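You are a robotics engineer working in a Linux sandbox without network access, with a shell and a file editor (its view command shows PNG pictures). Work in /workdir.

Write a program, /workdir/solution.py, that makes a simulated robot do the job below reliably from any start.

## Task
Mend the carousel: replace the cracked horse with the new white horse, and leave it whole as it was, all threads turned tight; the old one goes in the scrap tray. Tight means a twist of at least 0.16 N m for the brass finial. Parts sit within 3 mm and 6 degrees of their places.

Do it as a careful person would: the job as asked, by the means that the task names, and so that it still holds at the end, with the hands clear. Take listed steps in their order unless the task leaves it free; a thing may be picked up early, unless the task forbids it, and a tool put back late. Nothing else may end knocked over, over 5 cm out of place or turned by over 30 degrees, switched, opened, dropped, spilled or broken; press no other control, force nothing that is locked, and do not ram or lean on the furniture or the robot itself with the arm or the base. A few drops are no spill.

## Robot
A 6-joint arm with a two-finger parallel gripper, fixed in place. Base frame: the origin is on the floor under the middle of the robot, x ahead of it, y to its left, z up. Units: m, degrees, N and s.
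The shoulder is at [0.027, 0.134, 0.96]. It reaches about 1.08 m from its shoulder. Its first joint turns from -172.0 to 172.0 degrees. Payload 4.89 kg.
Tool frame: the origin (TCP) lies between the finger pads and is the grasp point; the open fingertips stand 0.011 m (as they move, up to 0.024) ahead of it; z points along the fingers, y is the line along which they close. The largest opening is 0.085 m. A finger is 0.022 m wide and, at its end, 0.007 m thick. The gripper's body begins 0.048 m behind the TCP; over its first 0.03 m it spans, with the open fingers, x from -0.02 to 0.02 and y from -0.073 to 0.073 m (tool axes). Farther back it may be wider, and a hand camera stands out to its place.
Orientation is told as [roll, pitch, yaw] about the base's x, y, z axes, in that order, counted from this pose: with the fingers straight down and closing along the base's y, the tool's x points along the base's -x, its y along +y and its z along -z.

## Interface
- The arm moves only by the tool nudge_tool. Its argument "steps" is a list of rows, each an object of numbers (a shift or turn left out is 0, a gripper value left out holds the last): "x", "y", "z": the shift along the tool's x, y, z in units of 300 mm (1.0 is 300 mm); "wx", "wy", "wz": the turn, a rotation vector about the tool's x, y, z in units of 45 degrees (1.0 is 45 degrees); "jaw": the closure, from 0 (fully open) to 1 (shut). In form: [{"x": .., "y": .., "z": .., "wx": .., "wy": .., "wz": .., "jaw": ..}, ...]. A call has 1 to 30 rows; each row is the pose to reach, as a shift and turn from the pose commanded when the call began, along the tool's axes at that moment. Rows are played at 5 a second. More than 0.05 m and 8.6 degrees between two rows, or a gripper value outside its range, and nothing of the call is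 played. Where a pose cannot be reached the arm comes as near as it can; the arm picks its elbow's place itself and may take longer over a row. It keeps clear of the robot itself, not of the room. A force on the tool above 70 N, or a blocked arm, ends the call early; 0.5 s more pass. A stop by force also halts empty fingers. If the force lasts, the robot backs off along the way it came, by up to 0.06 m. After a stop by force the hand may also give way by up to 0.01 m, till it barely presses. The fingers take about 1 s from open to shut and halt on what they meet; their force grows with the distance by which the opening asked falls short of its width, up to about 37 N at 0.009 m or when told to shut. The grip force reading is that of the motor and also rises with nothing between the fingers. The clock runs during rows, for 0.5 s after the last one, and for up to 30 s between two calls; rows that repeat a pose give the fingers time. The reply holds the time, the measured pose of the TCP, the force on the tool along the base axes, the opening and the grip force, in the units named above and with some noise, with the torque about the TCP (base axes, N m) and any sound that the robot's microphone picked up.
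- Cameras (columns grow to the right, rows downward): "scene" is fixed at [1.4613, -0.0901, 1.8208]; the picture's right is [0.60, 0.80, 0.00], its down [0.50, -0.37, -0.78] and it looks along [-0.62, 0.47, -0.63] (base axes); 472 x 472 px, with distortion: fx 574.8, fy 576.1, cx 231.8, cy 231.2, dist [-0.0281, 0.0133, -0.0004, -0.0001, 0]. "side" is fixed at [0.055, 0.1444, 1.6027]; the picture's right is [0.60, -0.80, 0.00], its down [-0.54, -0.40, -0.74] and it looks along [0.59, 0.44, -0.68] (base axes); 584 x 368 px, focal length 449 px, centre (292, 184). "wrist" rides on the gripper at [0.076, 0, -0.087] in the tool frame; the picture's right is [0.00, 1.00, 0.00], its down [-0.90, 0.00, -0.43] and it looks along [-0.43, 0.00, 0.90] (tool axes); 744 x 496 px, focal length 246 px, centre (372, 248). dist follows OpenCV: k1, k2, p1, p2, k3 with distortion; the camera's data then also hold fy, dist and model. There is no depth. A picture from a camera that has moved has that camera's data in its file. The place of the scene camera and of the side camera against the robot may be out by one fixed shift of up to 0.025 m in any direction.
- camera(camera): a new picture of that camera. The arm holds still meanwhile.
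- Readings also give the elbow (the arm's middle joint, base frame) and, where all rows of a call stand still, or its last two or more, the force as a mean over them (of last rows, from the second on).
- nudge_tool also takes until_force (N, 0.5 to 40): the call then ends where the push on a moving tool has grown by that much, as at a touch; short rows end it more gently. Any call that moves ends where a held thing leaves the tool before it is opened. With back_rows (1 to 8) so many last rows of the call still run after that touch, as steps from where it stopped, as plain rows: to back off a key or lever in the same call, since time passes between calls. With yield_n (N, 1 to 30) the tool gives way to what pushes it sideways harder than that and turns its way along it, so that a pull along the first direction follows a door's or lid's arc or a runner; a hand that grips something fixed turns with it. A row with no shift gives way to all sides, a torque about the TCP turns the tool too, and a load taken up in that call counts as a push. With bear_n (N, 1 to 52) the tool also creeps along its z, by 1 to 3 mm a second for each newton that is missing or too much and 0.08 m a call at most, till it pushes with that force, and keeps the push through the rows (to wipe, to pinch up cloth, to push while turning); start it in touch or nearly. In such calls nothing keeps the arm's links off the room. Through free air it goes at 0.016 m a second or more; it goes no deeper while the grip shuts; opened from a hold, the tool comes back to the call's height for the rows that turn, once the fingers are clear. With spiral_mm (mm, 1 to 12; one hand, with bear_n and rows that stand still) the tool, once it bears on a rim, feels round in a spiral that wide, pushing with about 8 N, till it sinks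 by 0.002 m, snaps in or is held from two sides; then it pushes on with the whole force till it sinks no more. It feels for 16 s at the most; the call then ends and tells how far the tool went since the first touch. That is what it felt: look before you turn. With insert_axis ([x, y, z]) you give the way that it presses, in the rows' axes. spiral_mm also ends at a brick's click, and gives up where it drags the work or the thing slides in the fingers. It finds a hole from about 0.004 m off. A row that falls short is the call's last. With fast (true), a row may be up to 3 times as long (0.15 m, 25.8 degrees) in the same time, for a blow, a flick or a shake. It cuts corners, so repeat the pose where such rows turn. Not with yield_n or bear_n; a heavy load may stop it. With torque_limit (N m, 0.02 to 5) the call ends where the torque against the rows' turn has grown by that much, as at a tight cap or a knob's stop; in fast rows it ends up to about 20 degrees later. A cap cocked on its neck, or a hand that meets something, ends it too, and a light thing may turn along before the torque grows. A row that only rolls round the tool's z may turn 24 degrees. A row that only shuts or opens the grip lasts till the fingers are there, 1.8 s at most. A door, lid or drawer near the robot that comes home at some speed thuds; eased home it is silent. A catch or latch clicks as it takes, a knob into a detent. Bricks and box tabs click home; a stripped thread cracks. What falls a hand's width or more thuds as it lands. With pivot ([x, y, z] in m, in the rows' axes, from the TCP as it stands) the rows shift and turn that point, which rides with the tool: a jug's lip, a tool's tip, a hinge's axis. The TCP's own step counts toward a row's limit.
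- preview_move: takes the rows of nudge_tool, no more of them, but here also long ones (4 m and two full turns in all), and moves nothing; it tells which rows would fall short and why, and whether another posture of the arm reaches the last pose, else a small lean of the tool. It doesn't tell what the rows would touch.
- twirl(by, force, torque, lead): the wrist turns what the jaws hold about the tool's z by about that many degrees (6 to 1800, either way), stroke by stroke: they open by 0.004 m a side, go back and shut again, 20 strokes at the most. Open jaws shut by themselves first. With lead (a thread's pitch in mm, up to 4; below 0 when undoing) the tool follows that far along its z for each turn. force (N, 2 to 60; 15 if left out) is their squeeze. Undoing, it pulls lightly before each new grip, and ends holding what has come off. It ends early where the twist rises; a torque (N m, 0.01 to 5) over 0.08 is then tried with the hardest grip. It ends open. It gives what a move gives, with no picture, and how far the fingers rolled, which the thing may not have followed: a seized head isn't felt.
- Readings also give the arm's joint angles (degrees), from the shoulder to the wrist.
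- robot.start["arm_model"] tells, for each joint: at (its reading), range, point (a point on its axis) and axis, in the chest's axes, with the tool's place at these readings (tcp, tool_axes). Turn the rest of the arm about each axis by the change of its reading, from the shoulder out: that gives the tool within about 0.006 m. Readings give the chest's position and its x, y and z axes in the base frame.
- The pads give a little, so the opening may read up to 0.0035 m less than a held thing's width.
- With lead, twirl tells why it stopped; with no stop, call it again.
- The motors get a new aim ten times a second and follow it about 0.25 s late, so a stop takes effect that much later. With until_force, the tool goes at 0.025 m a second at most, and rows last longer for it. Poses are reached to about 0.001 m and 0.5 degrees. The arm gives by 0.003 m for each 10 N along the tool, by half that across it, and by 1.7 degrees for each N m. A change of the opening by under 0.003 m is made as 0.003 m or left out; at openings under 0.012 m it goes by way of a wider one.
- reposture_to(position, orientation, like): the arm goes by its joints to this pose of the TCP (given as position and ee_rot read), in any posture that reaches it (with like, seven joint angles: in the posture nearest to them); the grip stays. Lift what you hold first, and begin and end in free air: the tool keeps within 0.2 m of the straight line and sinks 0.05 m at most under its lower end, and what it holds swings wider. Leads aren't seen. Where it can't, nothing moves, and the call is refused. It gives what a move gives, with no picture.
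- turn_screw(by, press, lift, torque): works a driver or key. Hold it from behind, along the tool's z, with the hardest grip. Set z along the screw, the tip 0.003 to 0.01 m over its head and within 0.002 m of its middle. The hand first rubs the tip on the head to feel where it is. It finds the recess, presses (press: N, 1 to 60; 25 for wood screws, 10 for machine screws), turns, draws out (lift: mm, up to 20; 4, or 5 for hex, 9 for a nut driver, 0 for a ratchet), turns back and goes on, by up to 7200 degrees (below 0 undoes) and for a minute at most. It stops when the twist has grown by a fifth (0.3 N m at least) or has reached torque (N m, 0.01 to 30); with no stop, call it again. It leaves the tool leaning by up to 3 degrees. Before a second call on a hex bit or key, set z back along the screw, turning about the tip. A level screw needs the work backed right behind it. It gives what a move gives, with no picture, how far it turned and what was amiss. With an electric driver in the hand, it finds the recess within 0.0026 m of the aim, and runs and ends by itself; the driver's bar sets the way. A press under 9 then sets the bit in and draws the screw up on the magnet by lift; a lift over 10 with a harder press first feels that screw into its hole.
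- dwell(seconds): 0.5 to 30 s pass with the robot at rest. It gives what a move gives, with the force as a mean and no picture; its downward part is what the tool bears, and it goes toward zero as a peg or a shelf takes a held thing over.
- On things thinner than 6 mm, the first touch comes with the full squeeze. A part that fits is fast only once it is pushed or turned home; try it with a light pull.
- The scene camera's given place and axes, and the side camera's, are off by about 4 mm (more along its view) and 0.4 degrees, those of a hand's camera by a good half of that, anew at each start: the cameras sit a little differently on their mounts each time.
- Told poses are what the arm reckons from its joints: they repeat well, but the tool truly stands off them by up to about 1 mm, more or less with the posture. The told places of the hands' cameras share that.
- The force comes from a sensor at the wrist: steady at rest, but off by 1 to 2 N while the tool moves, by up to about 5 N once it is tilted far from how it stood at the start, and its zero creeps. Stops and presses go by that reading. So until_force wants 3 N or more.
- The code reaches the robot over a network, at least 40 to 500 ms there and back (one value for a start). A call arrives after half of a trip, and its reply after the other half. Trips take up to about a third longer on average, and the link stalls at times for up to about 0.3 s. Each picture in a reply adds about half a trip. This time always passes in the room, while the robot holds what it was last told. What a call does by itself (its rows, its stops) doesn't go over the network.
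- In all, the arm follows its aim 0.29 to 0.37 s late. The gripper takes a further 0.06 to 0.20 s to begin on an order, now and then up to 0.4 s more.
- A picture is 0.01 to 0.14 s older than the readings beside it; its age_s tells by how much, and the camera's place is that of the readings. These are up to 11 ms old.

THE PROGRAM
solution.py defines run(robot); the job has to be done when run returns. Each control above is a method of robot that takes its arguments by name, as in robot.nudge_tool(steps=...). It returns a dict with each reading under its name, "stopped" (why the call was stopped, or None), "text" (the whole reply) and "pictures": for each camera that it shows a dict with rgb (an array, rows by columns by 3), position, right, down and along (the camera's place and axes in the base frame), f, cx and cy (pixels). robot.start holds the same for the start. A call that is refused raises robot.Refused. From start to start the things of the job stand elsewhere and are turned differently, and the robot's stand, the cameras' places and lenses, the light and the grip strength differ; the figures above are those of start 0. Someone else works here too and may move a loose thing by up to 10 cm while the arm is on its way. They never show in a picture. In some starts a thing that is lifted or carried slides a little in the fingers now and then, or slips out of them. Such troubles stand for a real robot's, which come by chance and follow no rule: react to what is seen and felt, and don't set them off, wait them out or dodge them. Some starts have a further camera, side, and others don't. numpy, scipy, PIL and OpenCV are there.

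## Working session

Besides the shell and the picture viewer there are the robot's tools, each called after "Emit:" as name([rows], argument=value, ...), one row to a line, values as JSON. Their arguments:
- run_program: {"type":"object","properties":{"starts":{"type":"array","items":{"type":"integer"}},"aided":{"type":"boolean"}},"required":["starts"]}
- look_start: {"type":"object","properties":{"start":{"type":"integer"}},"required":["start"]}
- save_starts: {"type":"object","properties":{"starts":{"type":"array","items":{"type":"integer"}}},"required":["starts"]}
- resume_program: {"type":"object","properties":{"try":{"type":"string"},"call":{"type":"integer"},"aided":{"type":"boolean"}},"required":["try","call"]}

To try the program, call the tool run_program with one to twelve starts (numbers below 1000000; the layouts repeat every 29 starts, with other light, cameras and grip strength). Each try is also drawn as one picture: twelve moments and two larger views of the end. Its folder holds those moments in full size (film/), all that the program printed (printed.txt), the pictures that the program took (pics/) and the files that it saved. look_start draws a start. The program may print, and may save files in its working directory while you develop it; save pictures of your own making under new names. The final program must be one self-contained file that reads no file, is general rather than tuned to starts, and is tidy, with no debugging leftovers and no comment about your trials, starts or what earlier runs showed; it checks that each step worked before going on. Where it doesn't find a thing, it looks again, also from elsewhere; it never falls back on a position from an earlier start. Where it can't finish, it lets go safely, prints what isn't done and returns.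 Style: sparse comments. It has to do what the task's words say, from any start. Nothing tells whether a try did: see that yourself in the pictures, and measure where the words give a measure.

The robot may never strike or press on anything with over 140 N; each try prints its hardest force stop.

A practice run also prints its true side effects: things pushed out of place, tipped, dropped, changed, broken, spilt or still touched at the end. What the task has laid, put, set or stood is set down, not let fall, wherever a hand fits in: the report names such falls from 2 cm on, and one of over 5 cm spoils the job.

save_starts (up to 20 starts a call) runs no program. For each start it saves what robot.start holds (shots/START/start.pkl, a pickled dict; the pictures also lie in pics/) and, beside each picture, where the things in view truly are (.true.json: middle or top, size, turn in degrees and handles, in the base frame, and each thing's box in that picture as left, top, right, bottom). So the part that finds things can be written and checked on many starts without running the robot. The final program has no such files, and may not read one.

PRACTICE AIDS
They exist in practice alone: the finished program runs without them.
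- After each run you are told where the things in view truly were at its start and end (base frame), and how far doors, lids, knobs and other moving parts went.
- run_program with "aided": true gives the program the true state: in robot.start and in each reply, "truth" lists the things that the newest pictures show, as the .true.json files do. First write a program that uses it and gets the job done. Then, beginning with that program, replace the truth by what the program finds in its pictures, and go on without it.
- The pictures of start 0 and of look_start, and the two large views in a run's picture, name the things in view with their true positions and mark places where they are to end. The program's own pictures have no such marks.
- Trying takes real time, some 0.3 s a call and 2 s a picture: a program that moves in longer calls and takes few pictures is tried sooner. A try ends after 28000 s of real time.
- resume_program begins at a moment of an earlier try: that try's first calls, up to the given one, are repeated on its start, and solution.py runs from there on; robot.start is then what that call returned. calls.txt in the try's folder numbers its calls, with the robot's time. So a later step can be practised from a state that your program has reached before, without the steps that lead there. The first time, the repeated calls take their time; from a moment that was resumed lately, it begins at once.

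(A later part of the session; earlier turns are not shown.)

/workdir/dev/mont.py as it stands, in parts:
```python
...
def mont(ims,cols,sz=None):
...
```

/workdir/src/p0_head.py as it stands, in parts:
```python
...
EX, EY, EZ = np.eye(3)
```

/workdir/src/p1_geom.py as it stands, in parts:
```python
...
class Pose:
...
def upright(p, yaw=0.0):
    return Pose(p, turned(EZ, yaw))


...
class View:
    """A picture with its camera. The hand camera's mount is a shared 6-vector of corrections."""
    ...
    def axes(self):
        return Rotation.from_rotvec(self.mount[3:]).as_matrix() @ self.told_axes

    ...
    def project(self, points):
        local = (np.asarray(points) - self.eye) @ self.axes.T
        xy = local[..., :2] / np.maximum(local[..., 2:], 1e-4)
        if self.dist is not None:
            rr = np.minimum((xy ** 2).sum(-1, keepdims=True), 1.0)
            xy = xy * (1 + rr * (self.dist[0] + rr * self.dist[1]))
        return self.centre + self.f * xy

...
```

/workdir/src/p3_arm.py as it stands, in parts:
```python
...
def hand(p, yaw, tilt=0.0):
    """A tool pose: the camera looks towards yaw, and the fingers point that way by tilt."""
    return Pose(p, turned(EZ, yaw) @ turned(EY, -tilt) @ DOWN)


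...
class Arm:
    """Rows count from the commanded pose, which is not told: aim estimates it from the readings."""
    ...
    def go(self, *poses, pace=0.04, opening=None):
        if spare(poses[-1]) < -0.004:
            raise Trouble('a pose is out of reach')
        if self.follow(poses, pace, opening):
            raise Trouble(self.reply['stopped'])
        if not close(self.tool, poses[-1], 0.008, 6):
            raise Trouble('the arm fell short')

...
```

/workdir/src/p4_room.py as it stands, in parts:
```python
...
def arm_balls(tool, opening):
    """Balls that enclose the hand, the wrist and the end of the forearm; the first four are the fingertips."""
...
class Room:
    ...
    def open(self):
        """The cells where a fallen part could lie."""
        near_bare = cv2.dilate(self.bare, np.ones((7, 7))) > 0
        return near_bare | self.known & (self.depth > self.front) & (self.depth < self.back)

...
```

```bash
cd /workdir; cat dev/build.sh; cat dev/hook.py; cat dev/mkplan.sh; cat dev/inject.py; cat dev/hard.py; cat dev/bench.py; cat dev/st.py; cat dev/ev.sh
```

```text
#!/bin/bash
# usage: build.sh [extra dev files...]; no args = final program
cd /workdir; cat src/p*.py "$@" > solution.py; python3 -m py_compile solution.py && wc -l solution.py


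# ======== dev hook
import pickle as _pickle, sys as _sys, time as _time
def _ps(p): return '%s yaw %.1f lean %.1f sup %.2f' % (np.round(p.p * 1000, 1), p.yaw, p.lean, getattr(p, 'support', -1))
_n = [0]; _truth = [None]; _calls = [0]
def _who():
    f = _sys._getframe(2); out = []
    while f:
        if f.f_code.co_name not in ('run', '<module>', '<lambda>', '<listcomp>', '<genexpr>') and not f.f_code.co_name.startswith('_') and f.f_globals is globals(): out.append(f.f_code.co_name)
        f = f.f_back
    return '.'.join(n for n in out[::-1] if n not in ('follow', 'play', 'note'))
_note = Arm.note
def _note2(self, reply, aim=None):
    _note(self, reply, aim)
    r = reply
    if 'pictures' not in r or not r['pictures']:
        extra = [l for l in r['text'].split('\n') if not any(l.startswith(k) for k in ('time', 'position', 'ee_rot', 'force', 'mean force', 'torque', 'width', 'grasp_force', 'joint', 'elbow', 'chest', 'stopped'))]
        print('  #%d %.1f %s %s %s F%s T%.2f w%.4f g%.0f q6 %.0f %s %s' % (_calls[0], r['time'], _who(), r['position'], r['ee_rot'], r.get('mean force', r['force']), r['torque'][2], r['width'], r['grasp_force'], r['joint angles'][-1], (r['stopped'] or '').split(';')[0].replace('the force on the tool changed by as much as was asked', 'TOUCH'), extra or ''))
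    _calls[0] += 1
Arm.note = _note2
_look = Arm.look
def _look2(self):
    if not hasattr(self, '_cam'):
        self._cam = self.robot.camera
        def cam(**k):
            r = self._cam(**k); _calls[0] += 1; _truth[0] = r.get('truth'); return r
        self.robot.camera = cam
    v = _look(self); r = self.reply; v.name = 'v%02d' % _n[0]; _n[0] += 1
    pic = dict(self.picture)
    _pickle.dump(dict(pic=pic, truth=_truth[0], p=self.tool.p, R=self.tool.R, width=self.width, mount=self.mount.copy(), balance=self.balance.copy(), who=_who()), open(v.name + '.pkl', 'wb'))
    print('LOOK', v.name, '#%d' % (_calls[0] - 1), r['time'], _who(), r['position'], r['ee_rot'])
    return v
Arm.look = _look2
_KEY = {'canopy': 'striped canopy', 'carousel': 'carousel base', 'finial': 'brass finial', 'block': 'wooden block', 'tray': 'scrap tray', 'cracked horse': 'cracked horse', 'new horse': 'white horse'}
def _true(name, p):
    c = [t for t in _truth[0] or [] if t['name'] == _KEY[name]]
    if not c or p is None: return ''
    t = min(c, key=lambda t: gap(t.get('centre', t.get('top')), p.p))
    return ' TRUE %s yaw %s tilt %s z %s' % (t.get('centre', t.get('top')), t.get('yaw'), t.get('tilt'), t.get('foot_top_z'))
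_spot = Part.spot
def _spot2(self, view, *a, **k):
    ok = _spot(self, view, *a, **k)
    print('SPOT', self.name, getattr(view, 'name', ''), _ps(self.pose) if ok else 'NOT FOUND', _true(self.name, self.pose)); return ok
Part.spot = _spot2
_inh = Loose.in_hand
def _inh2(self, view, guess):
    p = _inh(self, view, guess)
    print('HAND', self.name, _ps(p) if p else None, 'moved', np.round((p.p - guess.p) * 1000, 1) if p else None, _true(self.name, p or guess)); return p
Loose.in_hand = _inh2
_match = Part.match
def _match2(self, view, guess, *a, **k):
    p = _match(self, view, guess, *a, **k)
    if 'horse' in self.name and p: print('MATCH', self.name, _ps(p), 'guess', _ps(guess), _true(self.name, guess))
    return p
Part.match = _match2
_survey = Job.survey
def _survey2(self):
    _survey(self)
    print('MOUNT', np.round(self.arm.mount[:3] * 1000, 2), np.round(np.degrees(self.arm.mount[3:]), 2), _ps(self.canopy.pose), 'facing', round(self.room.facing, 1), 'front', round(self.room.front, 3), 'back', round(self.room.back, 3))
Job.survey = _survey2
_job = [None]; _init = Job.__init__
def _init2(self, robot):
    _init(self, robot); _job[0] = self
Job.__init__ = _init2
_sightings = Loose.sightings
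def _sightings2(self, views, near, room, floor):
    r = _sightings(self, views, near, room, floor)
    c = (0, 0, 0.015 if 'finial' in self.name else 0.0275 if 'canopy' in self.name else 0.0505)
    print('SIGHTINGS', self.name, [v.name for v in views], 'near', np.round(near * 1000), ' | '.join('%.2f %s lean %.0f course %.0f' % (p.support, np.round(p(c) * 1000), p.lean, p.course) for p in r[:2]), _true(self.name, Pose(r[0](c)) if r else Pose(near))); return r
Loose.sightings = _sightings2
_lay = Bench.lay
def _lay2(self, goal):
    print('LAY', self.held.name, _ps(goal), 'course %.0f' % goal.course); _lay(self, goal)
Bench.lay = _lay2
_run = run
def run(robot):
    t0 = _time.process_time()
    try:
        _run(robot)
    finally:
        print('CPU %.0f' % (_time.process_time() - t0)); print(' ' * 2600 + '.')
#!/bin/bash
# usage: mkplan.sh seed "python dict expr using r(a,b)"
cat > /workdir/dev/plan.py <<F

_run1 = run
def run(robot):
    _rng.seed(str(robot.start['position']) + str(robot.start['pictures']['scene']['position']) + '$1')
    r = _rng.randint
    _plan.update($2)
    print('PLAN', _plan)
    _run1(robot)
F
/workdir/dev/build.sh dev/hook.py dev/inject.py dev/plan.py


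# ======== dev: injected drops
import random as _random
_plan = {}      # part name -> list of row counts (None = no drop), one entry per lift
_left = [None, None]
_play = Arm.play
_rng = _random.Random()
def _play2(self, moves, opening=None, **options):
    job = _job[0]; who = _who()
    part = job.held if job else None
    free = part is not None and not (part is job.finial and job.threaded) and not any(k in who for k in ('roll', 'pull_test', 'jaws', 'regrip', 'release', 'grip.', 'touch', 'settle'))
    if part is None: _left[:] = None, None
    if free and _left[1] is not part:
        plan = _plan.get(part.name) or [None]
        _left[:] = plan.pop(0), part
    if free and _left[0] is not None:
        if _left[0] >= len(moves) - 1: _left[0] -= len(moves) - 1
        else:
            k = _left[0]; _left[0] = None
            scale = np.repeat([0.3, 45.0], 3)
            rows = [dict(zip(('x', 'y', 'z', 'wx', 'wy', 'wz'), (m / scale).tolist())) for m in moves[:k + 3]]
            for r in rows[k:]: r['jaw'] = 1 - (self.width + 0.005) / FULL_OPENING
            r = self.robot.nudge_tool(steps=rows); _calls[0] += 1
            print('INJECT', part.name, 'row', k, 'of', len(moves), who, r['position'], r['text'].count('thud'))
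            r = self.robot.nudge_tool(steps=[{'jaw': 1.0}])
            r['stopped'] = 'injected: the held thing left the tool'
            self.note(r); return True
    return _play(self, moves, opening, **options)
Arm.play = _play2
from dev.bench import *
def state(run,late):
    j=bench(run)
    if late:
        j.socket=0; j.old.pose=Pose(j.tray.pose.p+0.01*EZ,leaning(90,90)); j.new.pose=socket_pose(j.base.pose,0)
    return j
def fin(j,x,y,lean,course):
    j.finial.pose=j.finial.resting(np.array([x/1000,y/1000,TABLE]),turned(EZ,course)@leaning(lean))
    p=j.finial.pose; p.p[:2]+=np.array([x,y])/1000-p(0.015*EZ)[:2]; return p
CASES=[('022_start10',375,937,121,12),('022_start19',804,543,90,-125),('022_start19',757,569,123,35),('022_start20',583,575,123,125),('022_start23',662,580,123,80),('022_start18',523,691,0,0)]
if __name__=='__main__':
  ims=[]
  for run,*c in CASES:
    j=state(run,True); p=fin(j,*c); ob=j.obstacles(j.finial); best=[]
    for askew in j.finial.askews:
        for k,(tool,span) in enumerate(j.finial.holds(p,askew,j.floor)):
            b=arm_balls(tool,span+0.014); cl=[clearance(b[i:i+1],ob) for i in range(len(b))]
            best.append((round(1000*min(ease(backed(tool,by),ob,span+0.014) for by in (0,0.03))),askew,k,'spare %.0f'%(1000*spare(tool)),'table %.0f'%(1000*((b[4:,2]-b[4:,3]).min()-TABLE)),'ball',int(np.argmin(cl)),round(1000*min(cl))))
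    print(run,c); [print('   ',b) for b in sorted(best,reverse=True)[:3]]
    im=np.full((330,450,3),255,np.uint8); T=lambda q:(int((q[0]-0.05)*500),int((1.03-q[1])*500))
    for q in ob[np.argsort(ob[:,2])]:
        h=min((q[2]-TABLE)/0.27,1); cv2.circle(im,T(q),2,(int(255*(1-h)),100,int(255*h)),-1)
    cv2.circle(im,T(p.p),6,(0,0,0),2); ims.append(im)
  cv2.imwrite('dev/m1.png',mont(ims,3))
from dev.data import *
class FakeRobot:
    start=dict(width=0.085,position=[0.4167,0.2269,1.2577],ee_rot=[0,0,0],stopped=None)
def bench(run):
    j=Job(FakeRobot()); L=open(f'/workdir/runs/{run}/printed.txt').read().split('\n')
    def pose(l):
        m=re.search(r'\[([^\]]*)\] yaw (\S+)',l); return upright(np.array([float(x) for x in m.group(1).split()])/1000,float(m.group(2)))
    j.canopy.pose=pose([l for l in L if l.startswith('MOUNT')][0]); j.centre=at_height(j.canopy.pose.p,TABLE)
    for part in (j.tray,j.block,j.base):
        c=[l for l in L if l.startswith('SPOT '+part.name) and 'NOT' not in l]
        if c: part.pose=pose(c[0])
    j.room=Room([V(run,'v%02d'%k) for k in range(2,5)],j.centre)
    for point, radius in ((j.centre, 0.13), (j.tray.pose.p, 0.15), (j.block.pose.p, 0.1)): j.room.explain(point, radius)
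    return j
import sys,re,glob
def story(run,maxn=22,skip=()):
    out=[]; miss=0
    for i,l in enumerate(open(f'/workdir/runs/{run}/printed.txt'),1):
        l=l.rstrip(); s=None
        m=re.match(r"SIGHTINGS (.*?) \['(v\d+)'.*?near \[(.*?)\] (?:([\d.]+) \[(.*?)\] lean (\d+) course (-?\d+))?.*?(?:TRUE \[(.*?)\] yaw \S+ tilt (\d+).*)?$",l)
        if m:
            if m[1] in skip: continue
            f=lambda t:','.join(x.strip('.') for x in t.split()) if t else ''
            tr=','.join(str(round(float(x)*1000)) for x in m[8].split(',')) if m[8] else ''
            if not m[4] or float(m[4])<0.35:
                miss+=1
                if miss>1: continue
            else: miss=0
            s=f'see {m[1]} {m[2]} near {f(m[3])}: {m[4]} {f(m[5])} l{m[6]} c{m[7]} T {tr} l{m[9]}'
        elif l.startswith('LAY'):
            m=re.match(r'LAY (.*?) \[(.*?)\].*lean (\S+).*course (\S+)',l)
            if m[1] in skip: continue
            s=f'lay {m[1]} {",".join(str(round(float(x))) for x in m[2].split())} l{float(m[3]):.0f} c{m[4]}'
        elif l.startswith('INJECT'): s=l[:130]
        elif l.startswith('Could') and 'injected' not in l: s=l.replace('; the commanded pose is now the measured one','')[:130]; miss=0
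        elif re.match(r'Traceback|\w*Error|Not done|The carousel is|.*leant|.*hardest',l): s=l[:200]
        if s: out.append(f'{i}: {s}')
    print('==',run); print('\n'.join(out if len(out)<=maxn else out[:maxn-1]+['...',out[-1]]))
if __name__=='__main__':
    import os
    for d in sorted(glob.glob(f'/workdir/runs/{sys.argv[1]}')+glob.glob(f'/workdir/runs/{sys.argv[1]}_start*'),key=lambda s:int(s.split('start')[1])):
        story(os.path.basename(d),int(sys.argv[2]) if len(sys.argv)>2 else 22,sys.argv[3:])
#!/bin/bash
# significant events of runs with this tag
for d in $(ls -d runs/$1_start${2:-*} | sort -t t -k3 -n); do echo "== $d $(tail -3 $d/printed.txt | head -2 | tr '\n' ' ' | cut -c1-100)"
grep -n -E "^Could not|^INJECT|^Traceback|Error|passed its limit|blocked" $d/printed.txt | grep -v "^[0-9]*:  #.*injected" | cut -c1-${W:-170} | head -${N:-12}
grep -n -m1 "hardest press" $d/printed.txt | cut -c1-220; done
```

```bash
cd /workdir; python3 dev/st.py 022_start18 40; grep -n -E "passed its limit|blocked|SPOT finial|SPOT canopy" runs/022_start18/printed.txt | cut -c1-260 | tail -24
```

```text
== 022_start18
80: lay finial 483,754,800 l0 c0
81: INJECT finial row 2 of 29 remove_finial.lay.carry.go [0.4609, 0.615, 1.0317] 1
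99: see finial v09 near 461,615,810: 0.00 519,691,817 l35 c178 T 523,691,815 l0
120: see finial v18 near 617,559,810: 0.61 524,690,815 l10 c-77 T 523,691,815 l0
127: see finial v21 near 523,691,810: 0.64 523,692,816 l6 c102 T 523,691,815 l0
130: Could not stand the finial up: the arm fell short.
140: see finial v24 near 523,691,810: 0.62 523,691,816 l5 c134 T 523,691,815 l0
141: Could not stand the finial up: the finial lies where the fingers cannot get at it.
159: lay canopy 363,739,800 l0 c0
178: see finial v33 near 524,691,810: 0.74 523,691,815 l2 c-149 T 523,691,815 l0
185: Could not stand the finial up: stopped in row 4: the held thing left the tool.
190: lay finial 483,739,800 l0 c-90
191: INJECT finial row 11 of 19 retrieve_finial.stand.lay.carry.go [0.4901, 0.7321, 0.876] 0
203: see finial v38 near 490,730,810: 0.57 490,693,807 l126 c-101 T 490,693,809 l123
209: lay finial 239,756,817 l123 c-30
223: see finial v42 near 243,754,810: 0.61 256,754,808 l126 c-63 T 256,755,809 l123
229: lay finial 396,482,807 l38 c150
243: see finial v46 near 393,484,810: 0.72 403,484,815 l4 c-121 T 403,484,815 l0
260: lay cracked horse 221,517,807 l80 c55
274: see cracked horse v53 near 254,565,810: 0.78 247,560,811 l90 c56 T 249,559,811 l90
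342: see finial v67 near 404,484,810: 0.71 403,484,815 l3 c-147 T 403,484,815 l0
347: Could not screw the finial tight: the arm fell short.
357: see finial v71 near 403,484,810: 0.72 403,484,815 l3 c-151 T 403,484,815 l0
358:   #281 667.8 screw_on.take_finial.sight.travel.go [0.4037, 0.4847, 0.8627] [0.0, -0.2, 54.7] F[-0.7, -1.7, -0.1] T0.03 w0.0459 g0 q6 -13 stopped in row 22: the force on the tool passed its limit at 70
359: Could not screw the finial tight: stopped in row 22: the force on the tool passed its limit at 70 N (the readings are from after t
360:   #282 670.5 recover.feel [0.404, 0.4847, 0.8631] [0.0, 0.0, 54.7] F[-0.58, -0.76, 0.76] T0.02 w0.0459 g0 q6 -13  ['stops so far: 1, the hardest at 70 N']
361:   #283 671.4 recover.jaws [0.404, 0.4847, 0.8631] [0.0, 0.0, 54.7] F[-0.59, -0.76, 0.75] T0.01 w0.0459 g0 q6 -13  ['stops so far: 1, the hardest at 70 N']
362:   #284 672.9 recover.go [0.4036, 0.4844, 0.883] [0.0, 0.1, 54.7] F[0.0, 0.0, -0.5] T0.00 w0.0459 g0 q6 -13  ['stops so far: 1, the hardest at 70 N']
363:   #285 674.4 screw_on.take_finial.stand.locate.close_ups.travel.go [0.3921, 0.4689, 0.9184] [0.0, -10.0, 54.7] F[0.1, -0.2, -0.2] T0.01 w0.0459 g0 q6 -14  ['stops so far: 1, the hardest at 70 N']
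365:   #287 679.0 screw_on.take_finial.stand.locate.close_ups.travel.go [0.3498, 0.4703, 0.9049] [0.0, -29.7, 14.7] F[-0.4, 0.8, 0.8] T-0.02 w0.0459 g0 q6 34  ['stops so far: 1, the hardest at 70 N']
367:   #289 685.2 screw_on.take_finial.stand.locate.close_ups.travel.go [0.4118, 0.4665, 0.9185] [0.1, -10.1, 114.5] F[0.0, -0.3, 0.0] T0.02 w0.0459 g0 q6 -79  ['stops so far: 1, the hardest at 70 N']
369: see finial v74 near 404,484,810: 0.71 403,484,815 l2 c-151 T 403,484,815 l0
370:   #291 694.3 screw_on.take_finial.sight.travel.go [0.4039, 0.4833, 0.862] [-0.1, 0.1, 54.6] F[-1.7, -3.7, 2.8] T0.04 w0.0459 g0 q6 -13 stopped in row 22: the force on the tool passed its limit at 70 N
371: Could not screw the finial tight: stopped in row 22: the force on the tool passed its limit at 70 N (the readings are from after t
372:   #292 696.9 recover.feel [0.4034, 0.4831, 0.8624] [-0.1, 0.4, 54.6] F[-0.28, -1.6, 1.31] T0.01 w0.0459 g0 q6 -13  ['stops so far: 2, the hardest at 70 N']
373:   #293 697.8 recover.jaws [0.4034, 0.4831, 0.8624] [-0.1, 0.4, 54.6] F[-0.29, -1.6, 1.24] T0.01 w0.0459 g0 q6 -13  ['stops so far: 2, the hardest at 70 N']
374:   #294 699.4 recover.go [0.4036, 0.4836, 0.8826] [-0.2, 0.6, 54.6] F[0.3, -0.2, 0.1] T0.00 w0.0459 g0 q6 -13  ['stops so far: 2, the hardest at 70 N']
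375:   #295 700.9 screw_on.take_finial.stand.locate.close_ups.travel.go [0.3924, 0.4688, 0.9185] [0.0, -10.0, 54.6] F[0.4, -0.2, -0.3] T0.02 w0.0459 g0 q6 -14  ['stops so far: 2, the hardest at 70 N']
377:   #297 705.5 screw_on.take_finial.stand.locate.close_ups.travel.go [0.3504, 0.47, 0.9053] [0.3, -29.8, 14.6] F[-0.2, 1.2, 0.8] T-0.04 w0.0459 g0 q6 33  ['stops so far: 2, the hardest at 70 N']
...
406: Not done: screw the finial tight.
4:SPOT canopy v00 [456.7 595.  934.4] yaw -24.5 lean 0.0 sup 0.90  TRUE [0.458, 0.594, 0.961] yaw 5.0 tilt 0 z [0.934, 0.989]
7:SPOT canopy v01 [456.2 594.5 934.3] yaw -24.5 lean 0.0 sup 0.80  TRUE [0.458, 0.594, 0.961] yaw 5.0 tilt 0 z [0.934, 0.989]
10:SPOT canopy v02 [457.9 592.9 934.3] yaw -24.5 lean 0.0 sup 0.79  TRUE [0.458, 0.594, 0.961] yaw 5.0 tilt 0 z [0.934, 0.989]
13:SPOT canopy v03 [456.5 594.7 934.2] yaw -24.5 lean 0.0 sup 0.88  TRUE [0.458, 0.594, 0.961] yaw 5.0 tilt 0 z [0.934, 0.989]
16:SPOT canopy v04 [459.1 594.9 934.1] yaw -24.5 lean 0.0 sup 0.88  TRUE [0.458, 0.594, 0.961] yaw 5.0 tilt 0 z [0.934, 0.989]
22:SPOT canopy v05 [457.8 594.2 933.8] yaw -24.6 lean 0.0 sup 0.87  TRUE [0.458, 0.594, 0.961] yaw 5.0 tilt 0 z [0.934, 0.989]
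90:SPOT canopy v08 [457.5 594.1 933.7] yaw -24.6 lean 0.0 sup 0.96  TRUE [0.458, 0.594, 0.961] yaw 5.0 tilt 0 z [0.934, 0.989]
147:SPOT canopy v27 [457.3 593.4 934.3] yaw -24.3 lean 0.0 sup 0.97  TRUE [0.457, 0.593, 0.961] yaw 6.0 tilt 0 z [0.934, 0.989]
152:SPOT canopy v28 [457.3 593.4 933.8] yaw -24.3 lean 0.0 sup 0.88  TRUE [0.457, 0.593, 0.961] yaw 6.0 tilt 0 z [0.934, 0.989]
168:SPOT canopy v31 [363.3 739.7 799.8] yaw -12.4 lean 0.0 sup 0.86  TRUE [0.363, 0.74, 0.827] yaw 18.0 tilt 0 z [0.8, 0.855]
309:SPOT canopy v62 [363.1 739.  800.2] yaw -12.5 lean 0.0 sup 0.94  TRUE [0.363, 0.74, 0.827] yaw 18.0 tilt 0 z [0.8, 0.855]
314:SPOT canopy v63 [363.1 739.8 799.8] yaw -12.5 lean 0.0 sup 0.88  TRUE [0.363, 0.74, 0.827] yaw 18.0 tilt 0 z [0.8, 0.855]
335:SPOT canopy v66 [457.4 593.1 933.7] yaw -23.9 lean 0.0 sup 0.87  TRUE [0.458, 0.593, 0.961] yaw 6.0 tilt 0 z [0.934, 0.989]
345:SPOT finial v70 [403.  483.8 800.1] yaw 169.6 lean 0.0 sup 0.85  TRUE [0.403, 0.484, 0.815] yaw 114.0 tilt 0 z [0.8, 0.83]
358:  #281 667.8 screw_on.take_finial.sight.travel.go [0.4037, 0.4847, 0.8627] [0.0, -0.2, 54.7] F[-0.7, -1.7, -0.1] T0.03 w0.0459 g0 q6 -13 stopped in row 22: the force on the tool passed its limit at 70 N (the readings are from after the stop) ['stops so far
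359:Could not screw the finial tight: stopped in row 22: the force on the tool passed its limit at 70 N (the readings are from after the stop); the commanded pose is now the measured one.
370:  #291 694.3 screw_on.take_finial.sight.travel.go [0.4039, 0.4833, 0.862] [-0.1, 0.1, 54.6] F[-1.7, -3.7, 2.8] T0.04 w0.0459 g0 q6 -13 stopped in row 22: the force on the tool passed its limit at 70 N (the readings are from after the stop) ['stops so far: 
371:Could not screw the finial tight: stopped in row 22: the force on the tool passed its limit at 70 N (the readings are from after the stop); the commanded pose is now the measured one.
384:SPOT finial v80 [403.4 483.7 800.1] yaw 54.3 lean 0.0 sup 0.89  TRUE [0.403, 0.484, 0.815] yaw 114.0 tilt 0 z [0.8, 0.83]
399:SPOT finial v84 [403.2 483.8 800.1] yaw 41.8 lean 0.0 sup 0.92  TRUE [0.403, 0.484, 0.815] yaw 114.0 tilt 0 z [0.8, 0.83]
```

```bash
cd /workdir; ls runs/022_start18 | head -20; ls runs/022_start18/film; sed -n '343,358p' runs/022_start18/printed.txt | cut -c1-230; tail -30 runs/022_start18/printed.txt | cut -c1-400 | tail -8; grep -n "" runs/022_start18/calls.txt | sed -n '275,284p' | cut -c1-200
```

```text
calls.txt
film
film.png
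pics
printed.txt
solution.py
v00.pkl
v01.pkl
v02.pkl
v03.pkl
v04.pkl
v05.pkl
v06.pkl
v07.pkl
v08.pkl
v09.pkl
v10.pkl
v11.pkl
v12.pkl
v13.pkl
00_0s.png
01_23s.png
02_46s.png
03_82s.png
04_105s.png
05_140s.png
06_186s.png
07_245s.png
08_320s.png
09_491s.png
10_614s.png
11_757s.png
  #269 640.1 screw_on.take_finial.sight.travel.go [0.4052, 0.4855, 0.8614] [0.1, -1.4, 54.8] F[1.0, 0.3, 13.8] T0.01 w0.0459 g0 q6 -13  
LOOK v70 #270 640.1 screw_on.take_finial.sight.look [0.4052, 0.4855, 0.8614] [0.1, -1.4, 54.8]
SPOT finial v70 [403.  483.8 800.1] yaw 169.6 lean 0.0 sup 0.85  TRUE [0.403, 0.484, 0.815] yaw 114.0 tilt 0 z [0.8, 0.83]
  #271 641.7 screw_on.take_finial.grip.settle.go [0.4059, 0.4866, 0.8598] [0.1, -2.6, 54.7] F[2.1, 3.5, 40.1] T0.02 w0.0459 g0 q6 -13  
Could not screw the finial tight: the arm fell short.
  #272 644.4 recover.feel [0.4059, 0.4866, 0.8598] [0.2, -2.6, 54.7] F[2.21, 3.38, 39.95] T0.02 w0.0459 g0 q6 -13  
  #273 645.3 recover.jaws [0.4059, 0.4866, 0.8598] [0.2, -2.6, 54.7] F[2.17, 3.34, 39.96] T0.01 w0.0459 g0 q6 -13  
  #274 646.8 recover.go [0.4021, 0.4825, 0.8622] [0.1, 0.3, 54.6] F[-1.6, -4.2, 4.8] T-0.04 w0.0459 g0 q6 -13  
  #275 648.3 screw_on.take_finial.stand.locate.close_ups.travel.go [0.3923, 0.4699, 0.9169] [0.0, -8.6, 54.6] F[0.2, -0.2, 0.0] T0.01 w0.0459 g0 q6 -14  
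LOOK v71 #276 648.3 screw_on.take_finial.stand.locate.close_ups.look [0.3923, 0.4699, 0.9169] [0.0, -8.6, 54.6]
  #277 652.9 screw_on.take_finial.stand.locate.close_ups.travel.go [0.35, 0.4705, 0.9048] [-0.3, -30.0, 14.8] F[-0.3, 0.3, 1.3] T0.02 w0.0459 g0 q6 34  
LOOK v72 #278 652.9 screw_on.take_finial.stand.locate.close_ups.look [0.35, 0.4705, 0.9048] [-0.3, -30.0, 14.8]
  #279 659.1 screw_on.take_finial.stand.locate.close_ups.travel.go [0.4111, 0.4661, 0.9183] [0.0, -9.8, 114.6] F[0.2, 0.0, 0.1] T0.02 w0.0459 g0 q6 -79  
LOOK v73 #280 659.1 screw_on.take_finial.stand.locate.close_ups.look [0.4111, 0.4661, 0.9183] [0.0, -9.8, 114.6]
SIGHTINGS finial ['v71', 'v72', 'v73'] near [403. 484. 810.] 0.72 [403. 484. 815.] lean 3 course -151 | 0.71 [403. 484. 815.] lean 3 course -150  TRUE [0.403, 0.484, 0.815] yaw 114.0 tilt 0 z [0.8, 0.83]
  #281 667.8 screw_on.take_finial.sight.travel.go [0.4037, 0.4847, 0.8627] [0.0, -0.2, 54.7] F[-0.7, -1.7, -0.1] T0.03 w0.0459 g0 q6 -13 stopped in row 22: the force on the tool passed its limit at 70 N (the readings are from afte
Could not screw the finial tight: the arm fell short.
  #316 752.1 recover.feel [0.4057, 0.4865, 0.8589] [0.2, -2.9, 54.7] F[0.33, -0.55, 36.93] T0.03 w0.0459 g0 q6 -13  ['stops so far: 2, the hardest at 70 N']
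  #317 753.0 recover.jaws [0.4057, 0.4865, 0.8589] [0.2, -2.9, 54.7] F[0.27, -0.53, 36.92] T0.01 w0.0459 g0 q6 -13  ['stops so far: 2, the hardest at 70 N']
  #318 754.6 recover.go [0.4025, 0.4833, 0.8624] [0.1, 0.4, 54.5] F[-1.8, -5.3, 3.9] T-0.05 w0.0459 g0 q6 -13  ['stops so far: 2, the hardest at 70 N']
  #319 757.1 finish.travel.go [0.3936, 0.5001, 1.1691] [0.4, 1.2, 76.3] F[-0.1, -0.1, 0.1] T0.01 w0.0459 g0 q6 -33  ['stops so far: 2, the hardest at 70 N']
Not done: screw the finial tight.
CPU 123
                                                                                                                                                                                                                                                                                                                                                                                                                
275:275 648.3 s nudge_tool
276:276 648.5 s camera
277:277 652.9 s nudge_tool
278:278 653.1 s camera
279:279 659.1 s nudge_tool
280:280 659.2 s camera
281:281 667.8 s nudge_tool
282:282 670.5 s dwell
283:283 671.4 s nudge_tool
284:284 672.9 s nudge_tool
```

```bash
cd /workdir; cat dev/data.py | head -40; python3 - <<'E'
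from dev.data import *
import cv2
a=cv2.imread('runs/022_start18/film/10_614s.png'); b=cv2.imread('runs/022_start18/film/11_757s.png'); print(a.shape)
v=pickle.load(open('runs/022_start18/v70.pkl','rb'))
c=cv2.cvtColor(np.uint8(v['pic']['rgb']),cv2.COLOR_RGB2BGR)
h=496
r=lambda im: cv2.resize(im,(int(im.shape[1]*h/im.shape[0]),h))
cv2.imwrite('dev/m1.png',np.hstack([r(a),c]))
E
ls runs/022_start18/pics | head -5; ls runs/022_start18/pics | wc -l
```

```text
from dev.lib import *
import re, ast
KEY = {'canopy': 'striped canopy', 'finial': 'brass finial', 'cracked horse': 'cracked horse', 'new horse': 'white horse'}
def samples(tag, part):
    out=[]
    for d in sorted(glob.glob(f'/workdir/runs/{tag}_*'),key=lambda s:int(s.split('start')[1])):
        run=os.path.basename(d); L=open(d+'/printed.txt').read().split('\n'); cur=None; lastv=None
        for l in L:
            if l.startswith('LOOK'): lastv=l.split()[1]
            if l.startswith('RESULT '+part):
                m=re.match(r'RESULT .* last \[(.*?)\] centre \[(.*?)\] tray \[(.*?)\] (.*)',l)
                la,c,t=[np.array([float(x) for x in m.group(k).split()]) for k in (1,2,3)]
                cur=dict(run=run,last=la,centre=c,tray=t,true=ast.literal_eval(m.group(4)),over=lastv,near=[]); out.append(cur)
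            if l.startswith('DATA '+part): cur['near'].append(l.split()[-1])
    return [s for s in out if s['near']]
def V(run,n): return view(run,n,ld(run,n)['mount'])
def crop(v,p,r,size=200,img=None):
    c=v.project(np.array(p)); d=(np.array(p)-v.eye)@v.axes[2]; h=246*r/d; s=size/2/h
    M=np.array([[s,0,-(c[0]-h)*s],[0,s,-(c[1]-h)*s]])
    im=cv2.warpAffine(np.ascontiguousarray((v.raw if img is None else img)[...,::-1]),M,(size,size),flags=cv2.INTER_CUBIC)[::-1,::-1].copy()
    return im
if __name__=='__main__':
    part=sys.argv[2]; r=float(sys.argv[3]); ims=[]
    for s in samples(sys.argv[1],part):
        for n in ([s['over']]+s['near']+[None]*3)[:4]:
            im=crop(V(s['run'],n),s['true']['centre'],r,160) if n else np.zeros((160,160,3),np.uint8)
            cv2.putText(im,'%s %s t%d'%(s['run'][9:],n,s['true']['tilt']),(2,12),0,0.4,(0,255,255),1); ims.append(im)
    cv2.imwrite('dev/m1.png',mont(ims,8))
(400, 640, 3)
000_scene.json
000_scene.png
000_side.json
000_side.png
000_wrist.json
176
```

View /workdir/dev/m1.png

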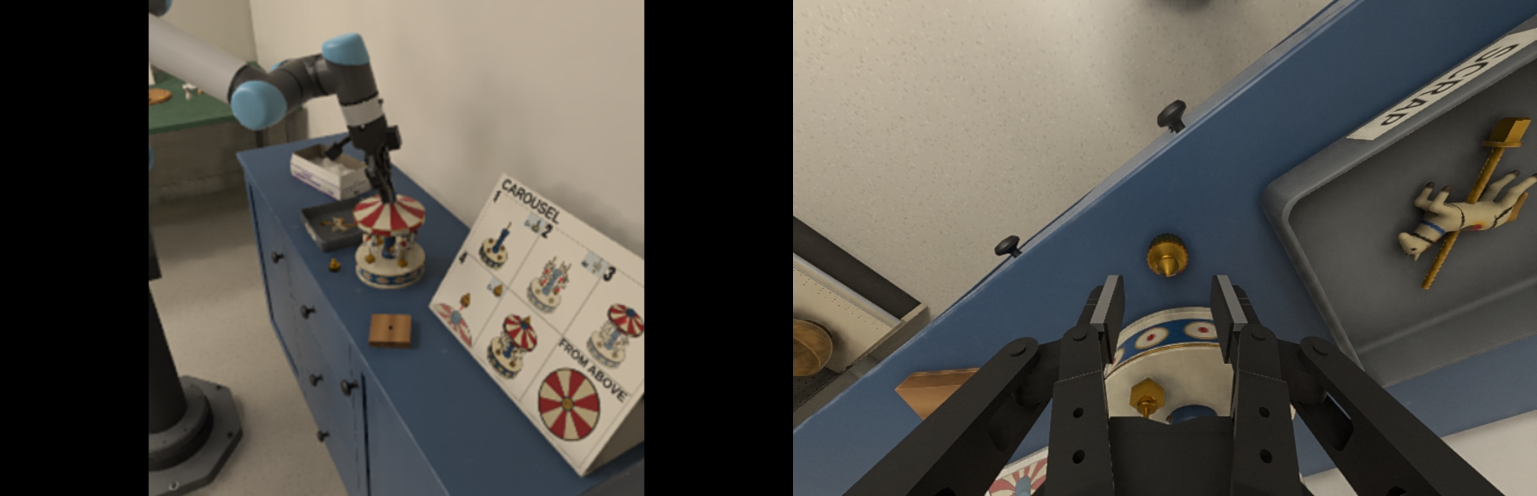

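```bash
cd /workdir; cat dev/lib.py | head -40; ls shots | head -40; python3 - <<'E'
import cv2,numpy as np
ims=[]
a=cv2.imread('runs/022_start18/film/10_614s.png'); ims.append(cv2.resize(a[60:260,290:450],(480,600),interpolation=cv2.INTER_CUBIC))
import glob
for f in ['runs/020_start*/film/03*.png']:
    for g in sorted(glob.glob(f))[:8]:
        a=cv2.imread(g); print(g,a.shape)
cv2.imwrite('dev/m1.png',np.hstack(ims))
E
```

```text
import pickle, glob, json, sys, os
_src = ''.join(open(f).read() for f in sorted(glob.glob('/workdir/src/p*.py')))
exec(compile(_src, 'solution', 'exec'))
from dev.mont import mont
def ld(run, n): return pickle.load(open(f'/workdir/runs/{run}/{n}.pkl', 'rb'))
def view(run, n, mount=None):
    d = ld(run, n); v = View(d['pic'], d['width'], mount, d.get('balance', 1.0)); v.raw = d['pic']['rgb']; v.name = n; v.d = d; return v
def draw(v, model, pose, s=3, size=None, reach=2, flip=True):
    rows = model(pose.inv()(v.eye)); P, tgt, nrm, ok, vis = find_edges(v, rows, pose, reach)
    uv = v.project(P); miss = np.abs(((tgt - uv) * nrm).sum(1))
    c = (uv.min(0) + uv.max(0)) / 2; h = size / 2 if size else (uv.max(0) - uv.min(0)).max() / 2 + 10
    if not size: s = 240 / h
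    M = np.array([[s, 0, -(c[0] - h) * s], [0, s, -(c[1] - h) * s]])
    im = cv2.warpAffine(np.ascontiguousarray(v.raw[..., ::-1]), M, (int(2 * h * s),) * 2, flags=cv2.INTER_CUBIC)
    for p, o, m, vi in zip(uv, ok, miss, vis):
        q = M @ np.r_[p, 1]; cv2.circle(im, (int(q[0] * 8), int(q[1] * 8)), 12, (0, 255, 0) if o and m < 0.9 else (0, 0, 255) if vi else (255, 255, 0), -1, cv2.LINE_AA, 3)
    if flip: im = np.ascontiguousarray(im[::-1, ::-1])
    cv2.putText(im, v.name, (4, 18), 0, 0.6, (0, 255, 255), 2); return im
def ps(p): return '%s yaw %.2f lean %.2f sup %.2f' % (np.round(p.p * 1000, 2), p.yaw, p.lean, getattr(p, 'support', -1))
def views(run, mount=None):
    out = []
    for f in sorted(glob.glob(f'/workdir/runs/{run}/v*.pkl')):
        n = os.path.basename(f)[:-4]; d = ld(run, n); v = view(run, n, d['mount'] if mount is None else mount); out.append(v)
    return out
def tru(v, name):
    return [t for t in v.d['truth'] or [] if t['name'] == name]
0
1
10
11
12
13
14
15
16
17
18
19
2
20
21
22
23
24
25
26
27
28
3
4
5
6
7
8
9
runs/020_start0/film/03_75s.png (400, 640, 3)
runs/020_start11/film/03_71s.png (400, 640, 3)
runs/020_start13/film/03_80s.png (400, 640, 3)
runs/020_start2/film/03_77s.png (400, 640, 3)
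runs/020_start21/film/03_65s.png (400, 640, 3)
runs/020_start22/film/03_70s.png (400, 640, 3)
runs/020_start4/film/03_79s.png (400, 640, 3)
runs/020_start6/film/03_80s.png (400, 640, 3)
```

```bash
cd /workdir; cat > dev/shape.py <<'E'

import pickle
def run(robot):
    arm = Arm(robot)
    for k, yaw in enumerate((-53, 37, 127)):
        tool = hand(np.array([0.47, 0.40, 1.2]), 37, 40) @ upright(0 * EZ, yaw - 37)
        try:
            arm.go(tool, opening=0.045)
        except Trouble as t:
            print(t)
        pics = {c: robot.camera(camera=c)['pictures'][c] for c in ('side', 'scene')}
        pickle.dump(dict(pics=pics, p=arm.tool.p, R=arm.tool.R, w=arm.width), open('s%d.pkl' % k, 'wb'))
E
dev/build.sh dev/shape.py
```

```text
1892 solution.py
```

Emit:
run_program(starts=[0], aided=true)

```text
start 0: the program ran to its end; ended at 12 s after 9 calls; force stops 0; side effects: none; picture: runs/023_start0/film.png
truly, at the start (base frame, m): carousel base middle [0.573, 0.685, 0.899], turned -23.0 degrees; white horse middle [0.722, 0.509, 0.855], turned -32.0 degrees; white horse middle [0.619, 0.666, 0.891], turned 67.0 degrees; white horse middle [0.592, 0.731, 0.891], turned 157.0 degrees; white horse middle [0.526, 0.704, 0.891], turned -113.0 degrees; striped canopy middle [0.573, 0.685, 0.961], turned -23.0 degrees; brass finial middle [0.573, 0.685, 1.004], turned -23.0 degrees; cracked horse middle [0.554, 0.639, 0.891], turned -23.0 degrees; scrap tray top [0.355, 0.565, 0.804], turned 0.0 degrees
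truly, at the end (base frame, m): carousel base middle [0.573, 0.685, 0.899], turned -23.0 degrees; white horse middle [0.722, 0.509, 0.855], turned -32.0 degrees; white horse middle [0.619, 0.666, 0.891], turned 67.0 degrees; white horse middle [0.592, 0.731, 0.891], turned 157.0 degrees; white horse middle [0.526, 0.704, 0.891], turned -113.0 degrees; striped canopy middle [0.573, 0.685, 0.961], turned -23.0 degrees; brass finial middle [0.573, 0.685, 1.004], turned -23.0 degrees; cracked horse middle [0.554, 0.639, 0.891], turned -23.0 degrees; scrap tray top [0.355, 0.565, 0.804], turned 0.0 degrees; scrap tray middle [0.355, 0.565, 0.817], turned 0.0 degrees
```

```bash
cd /workdir; cat > dev/shape2.py <<'E'
from dev.lib import *
ims=[]
for cam in ('side','scene'):
  for k in range(3):
    d=pickle.load(open(f'runs/023_start0/s{k}.pkl','rb')); tool=Pose(d['p'],d['R']); v=View(d['pics'][cam]); raw=d['pics'][cam]['rgb']
    c=v.project(tool((0,0,-0.11))); dist=(tool((0,0,-0.11))-v.eye)@v.axes[2]; h=v.f[0]*0.16/dist; s=240/h
    M=np.array([[s,0,-(c[0]-h)*s],[0,s,-(c[1]-h)*s]])
    im=cv2.warpAffine(np.ascontiguousarray(raw[...,::-1]),M,(480,480),flags=cv2.INTER_CUBIC)
    im=np.uint8(255*(im/255.)**0.6)
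    for b in arm_balls(tool,d['w'])[:14]:
        q=M@np.r_[v.project(b[:3]),1]; r=v.f[0]*b[3]/((b[:3]-v.eye)@v.axes[2])*s
        cv2.circle(im,(int(q[0]),int(q[1])),int(r),(0,255,0),1,cv2.LINE_AA)
    ims.append(im)
cv2.imwrite('dev/m1.png',mont(ims,3))
E
python3 -m dev.shape2
```

```text
(no output)
```

View /workdir/dev/m1.png

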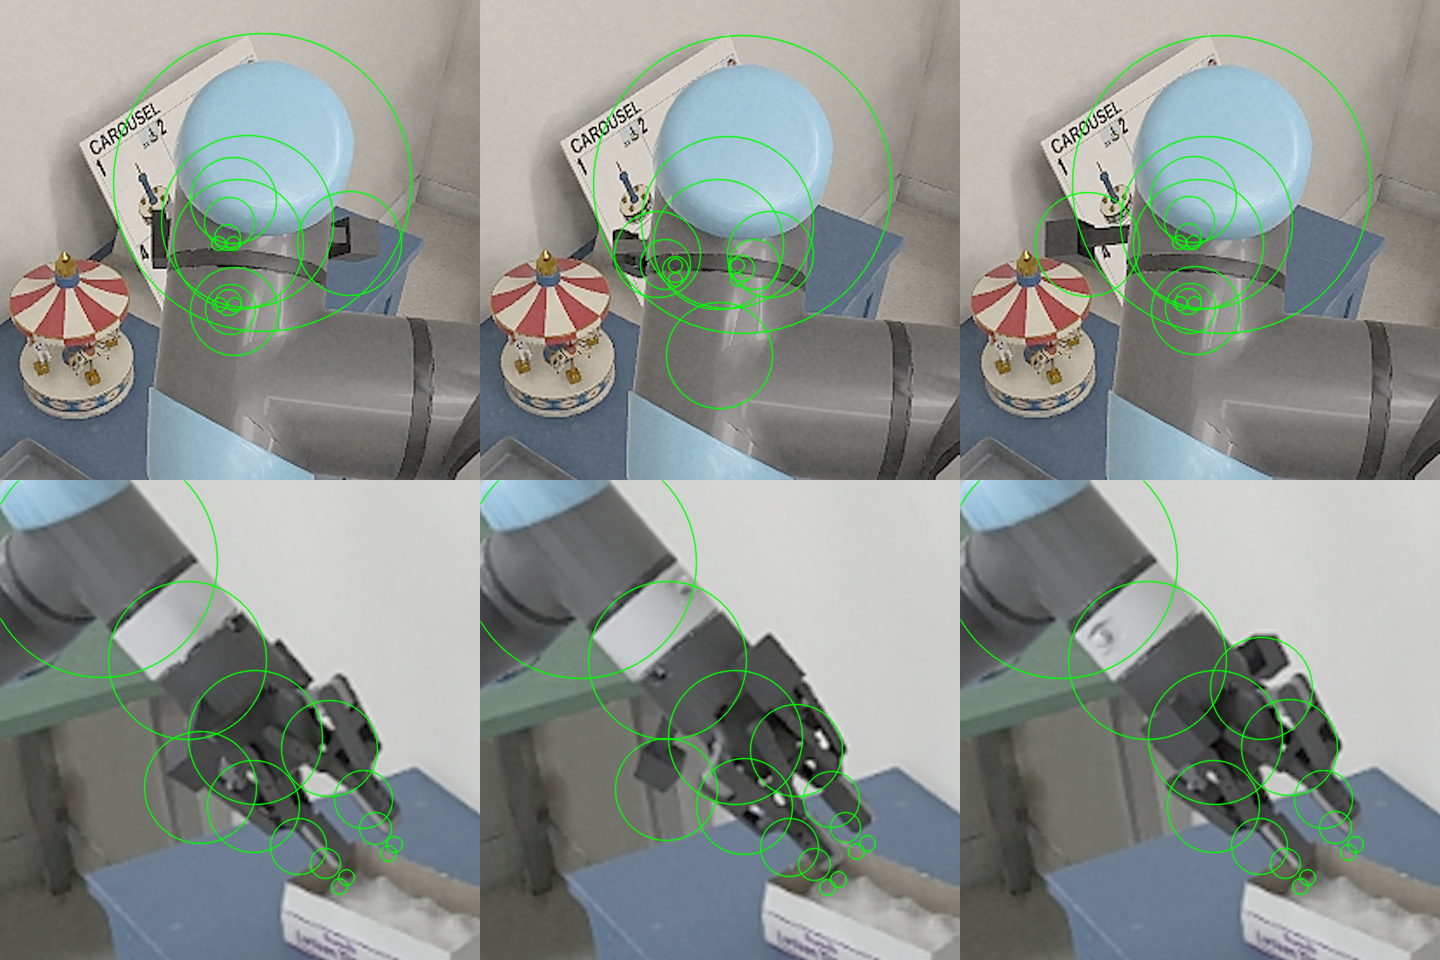

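```bash
cd /workdir; cat > dev/shape.py <<'E'

import pickle
def run(robot):
    arm = Arm(robot)
    for k, roll in enumerate((-50, 40, 130)):
        tool = hand(np.array([0.85, 0.42, 1.33]), 53, 80) @ upright(0 * EZ, roll)
        try:
            arm.go(tool, opening=0.045)
        except Trouble as t:
            print(t)
        pics = {c: robot.camera(camera=c)['pictures'][c] for c in ('side', 'scene')}
        pickle.dump(dict(pics=pics, p=arm.tool.p, R=arm.tool.R, w=arm.width), open('s%d.pkl' % k, 'wb'))
E
dev/build.sh dev/shape.py; sed -i "s/023_start0/024_start0/" dev/shape2.py
```

```text
1892 solution.py
```

Emit:
run_program(starts=[0], aided=true)

```text
start 0: the program ran to its end; ended at 12 s after 9 calls; force stops 0; side effects: none; picture: runs/024_start0/film.png
truly, at the start (base frame, m): carousel base middle [0.573, 0.685, 0.899], turned -23.0 degrees; white horse middle [0.722, 0.509, 0.855], turned -32.0 degrees; white horse middle [0.619, 0.666, 0.891], turned 67.0 degrees; white horse middle [0.592, 0.731, 0.891], turned 157.0 degrees; white horse middle [0.526, 0.704, 0.891], turned -113.0 degrees; striped canopy middle [0.573, 0.685, 0.961], turned -23.0 degrees; brass finial middle [0.573, 0.685, 1.004], turned -23.0 degrees; cracked horse middle [0.554, 0.639, 0.891], turned -23.0 degrees; scrap tray top [0.355, 0.565, 0.804], turned 0.0 degrees
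truly, at the end (base frame, m): carousel base middle [0.573, 0.685, 0.899], turned -23.0 degrees; white horse middle [0.722, 0.509, 0.855], turned -32.0 degrees; white horse middle [0.619, 0.666, 0.891], turned 67.0 degrees; white horse middle [0.592, 0.731, 0.891], turned 157.0 degrees; white horse middle [0.526, 0.704, 0.891], turned -113.0 degrees; striped canopy middle [0.573, 0.685, 0.961], turned -23.0 degrees; brass finial middle [0.573, 0.685, 1.004], turned -23.0 degrees; cracked horse middle [0.554, 0.639, 0.891], turned -23.0 degrees; scrap tray top [0.355, 0.565, 0.804], turned 0.0 degrees
```

```bash
cd /workdir; cat runs/024_start0/printed.txt | head; python3 -m dev.shape2
```

```text
(no output)
```

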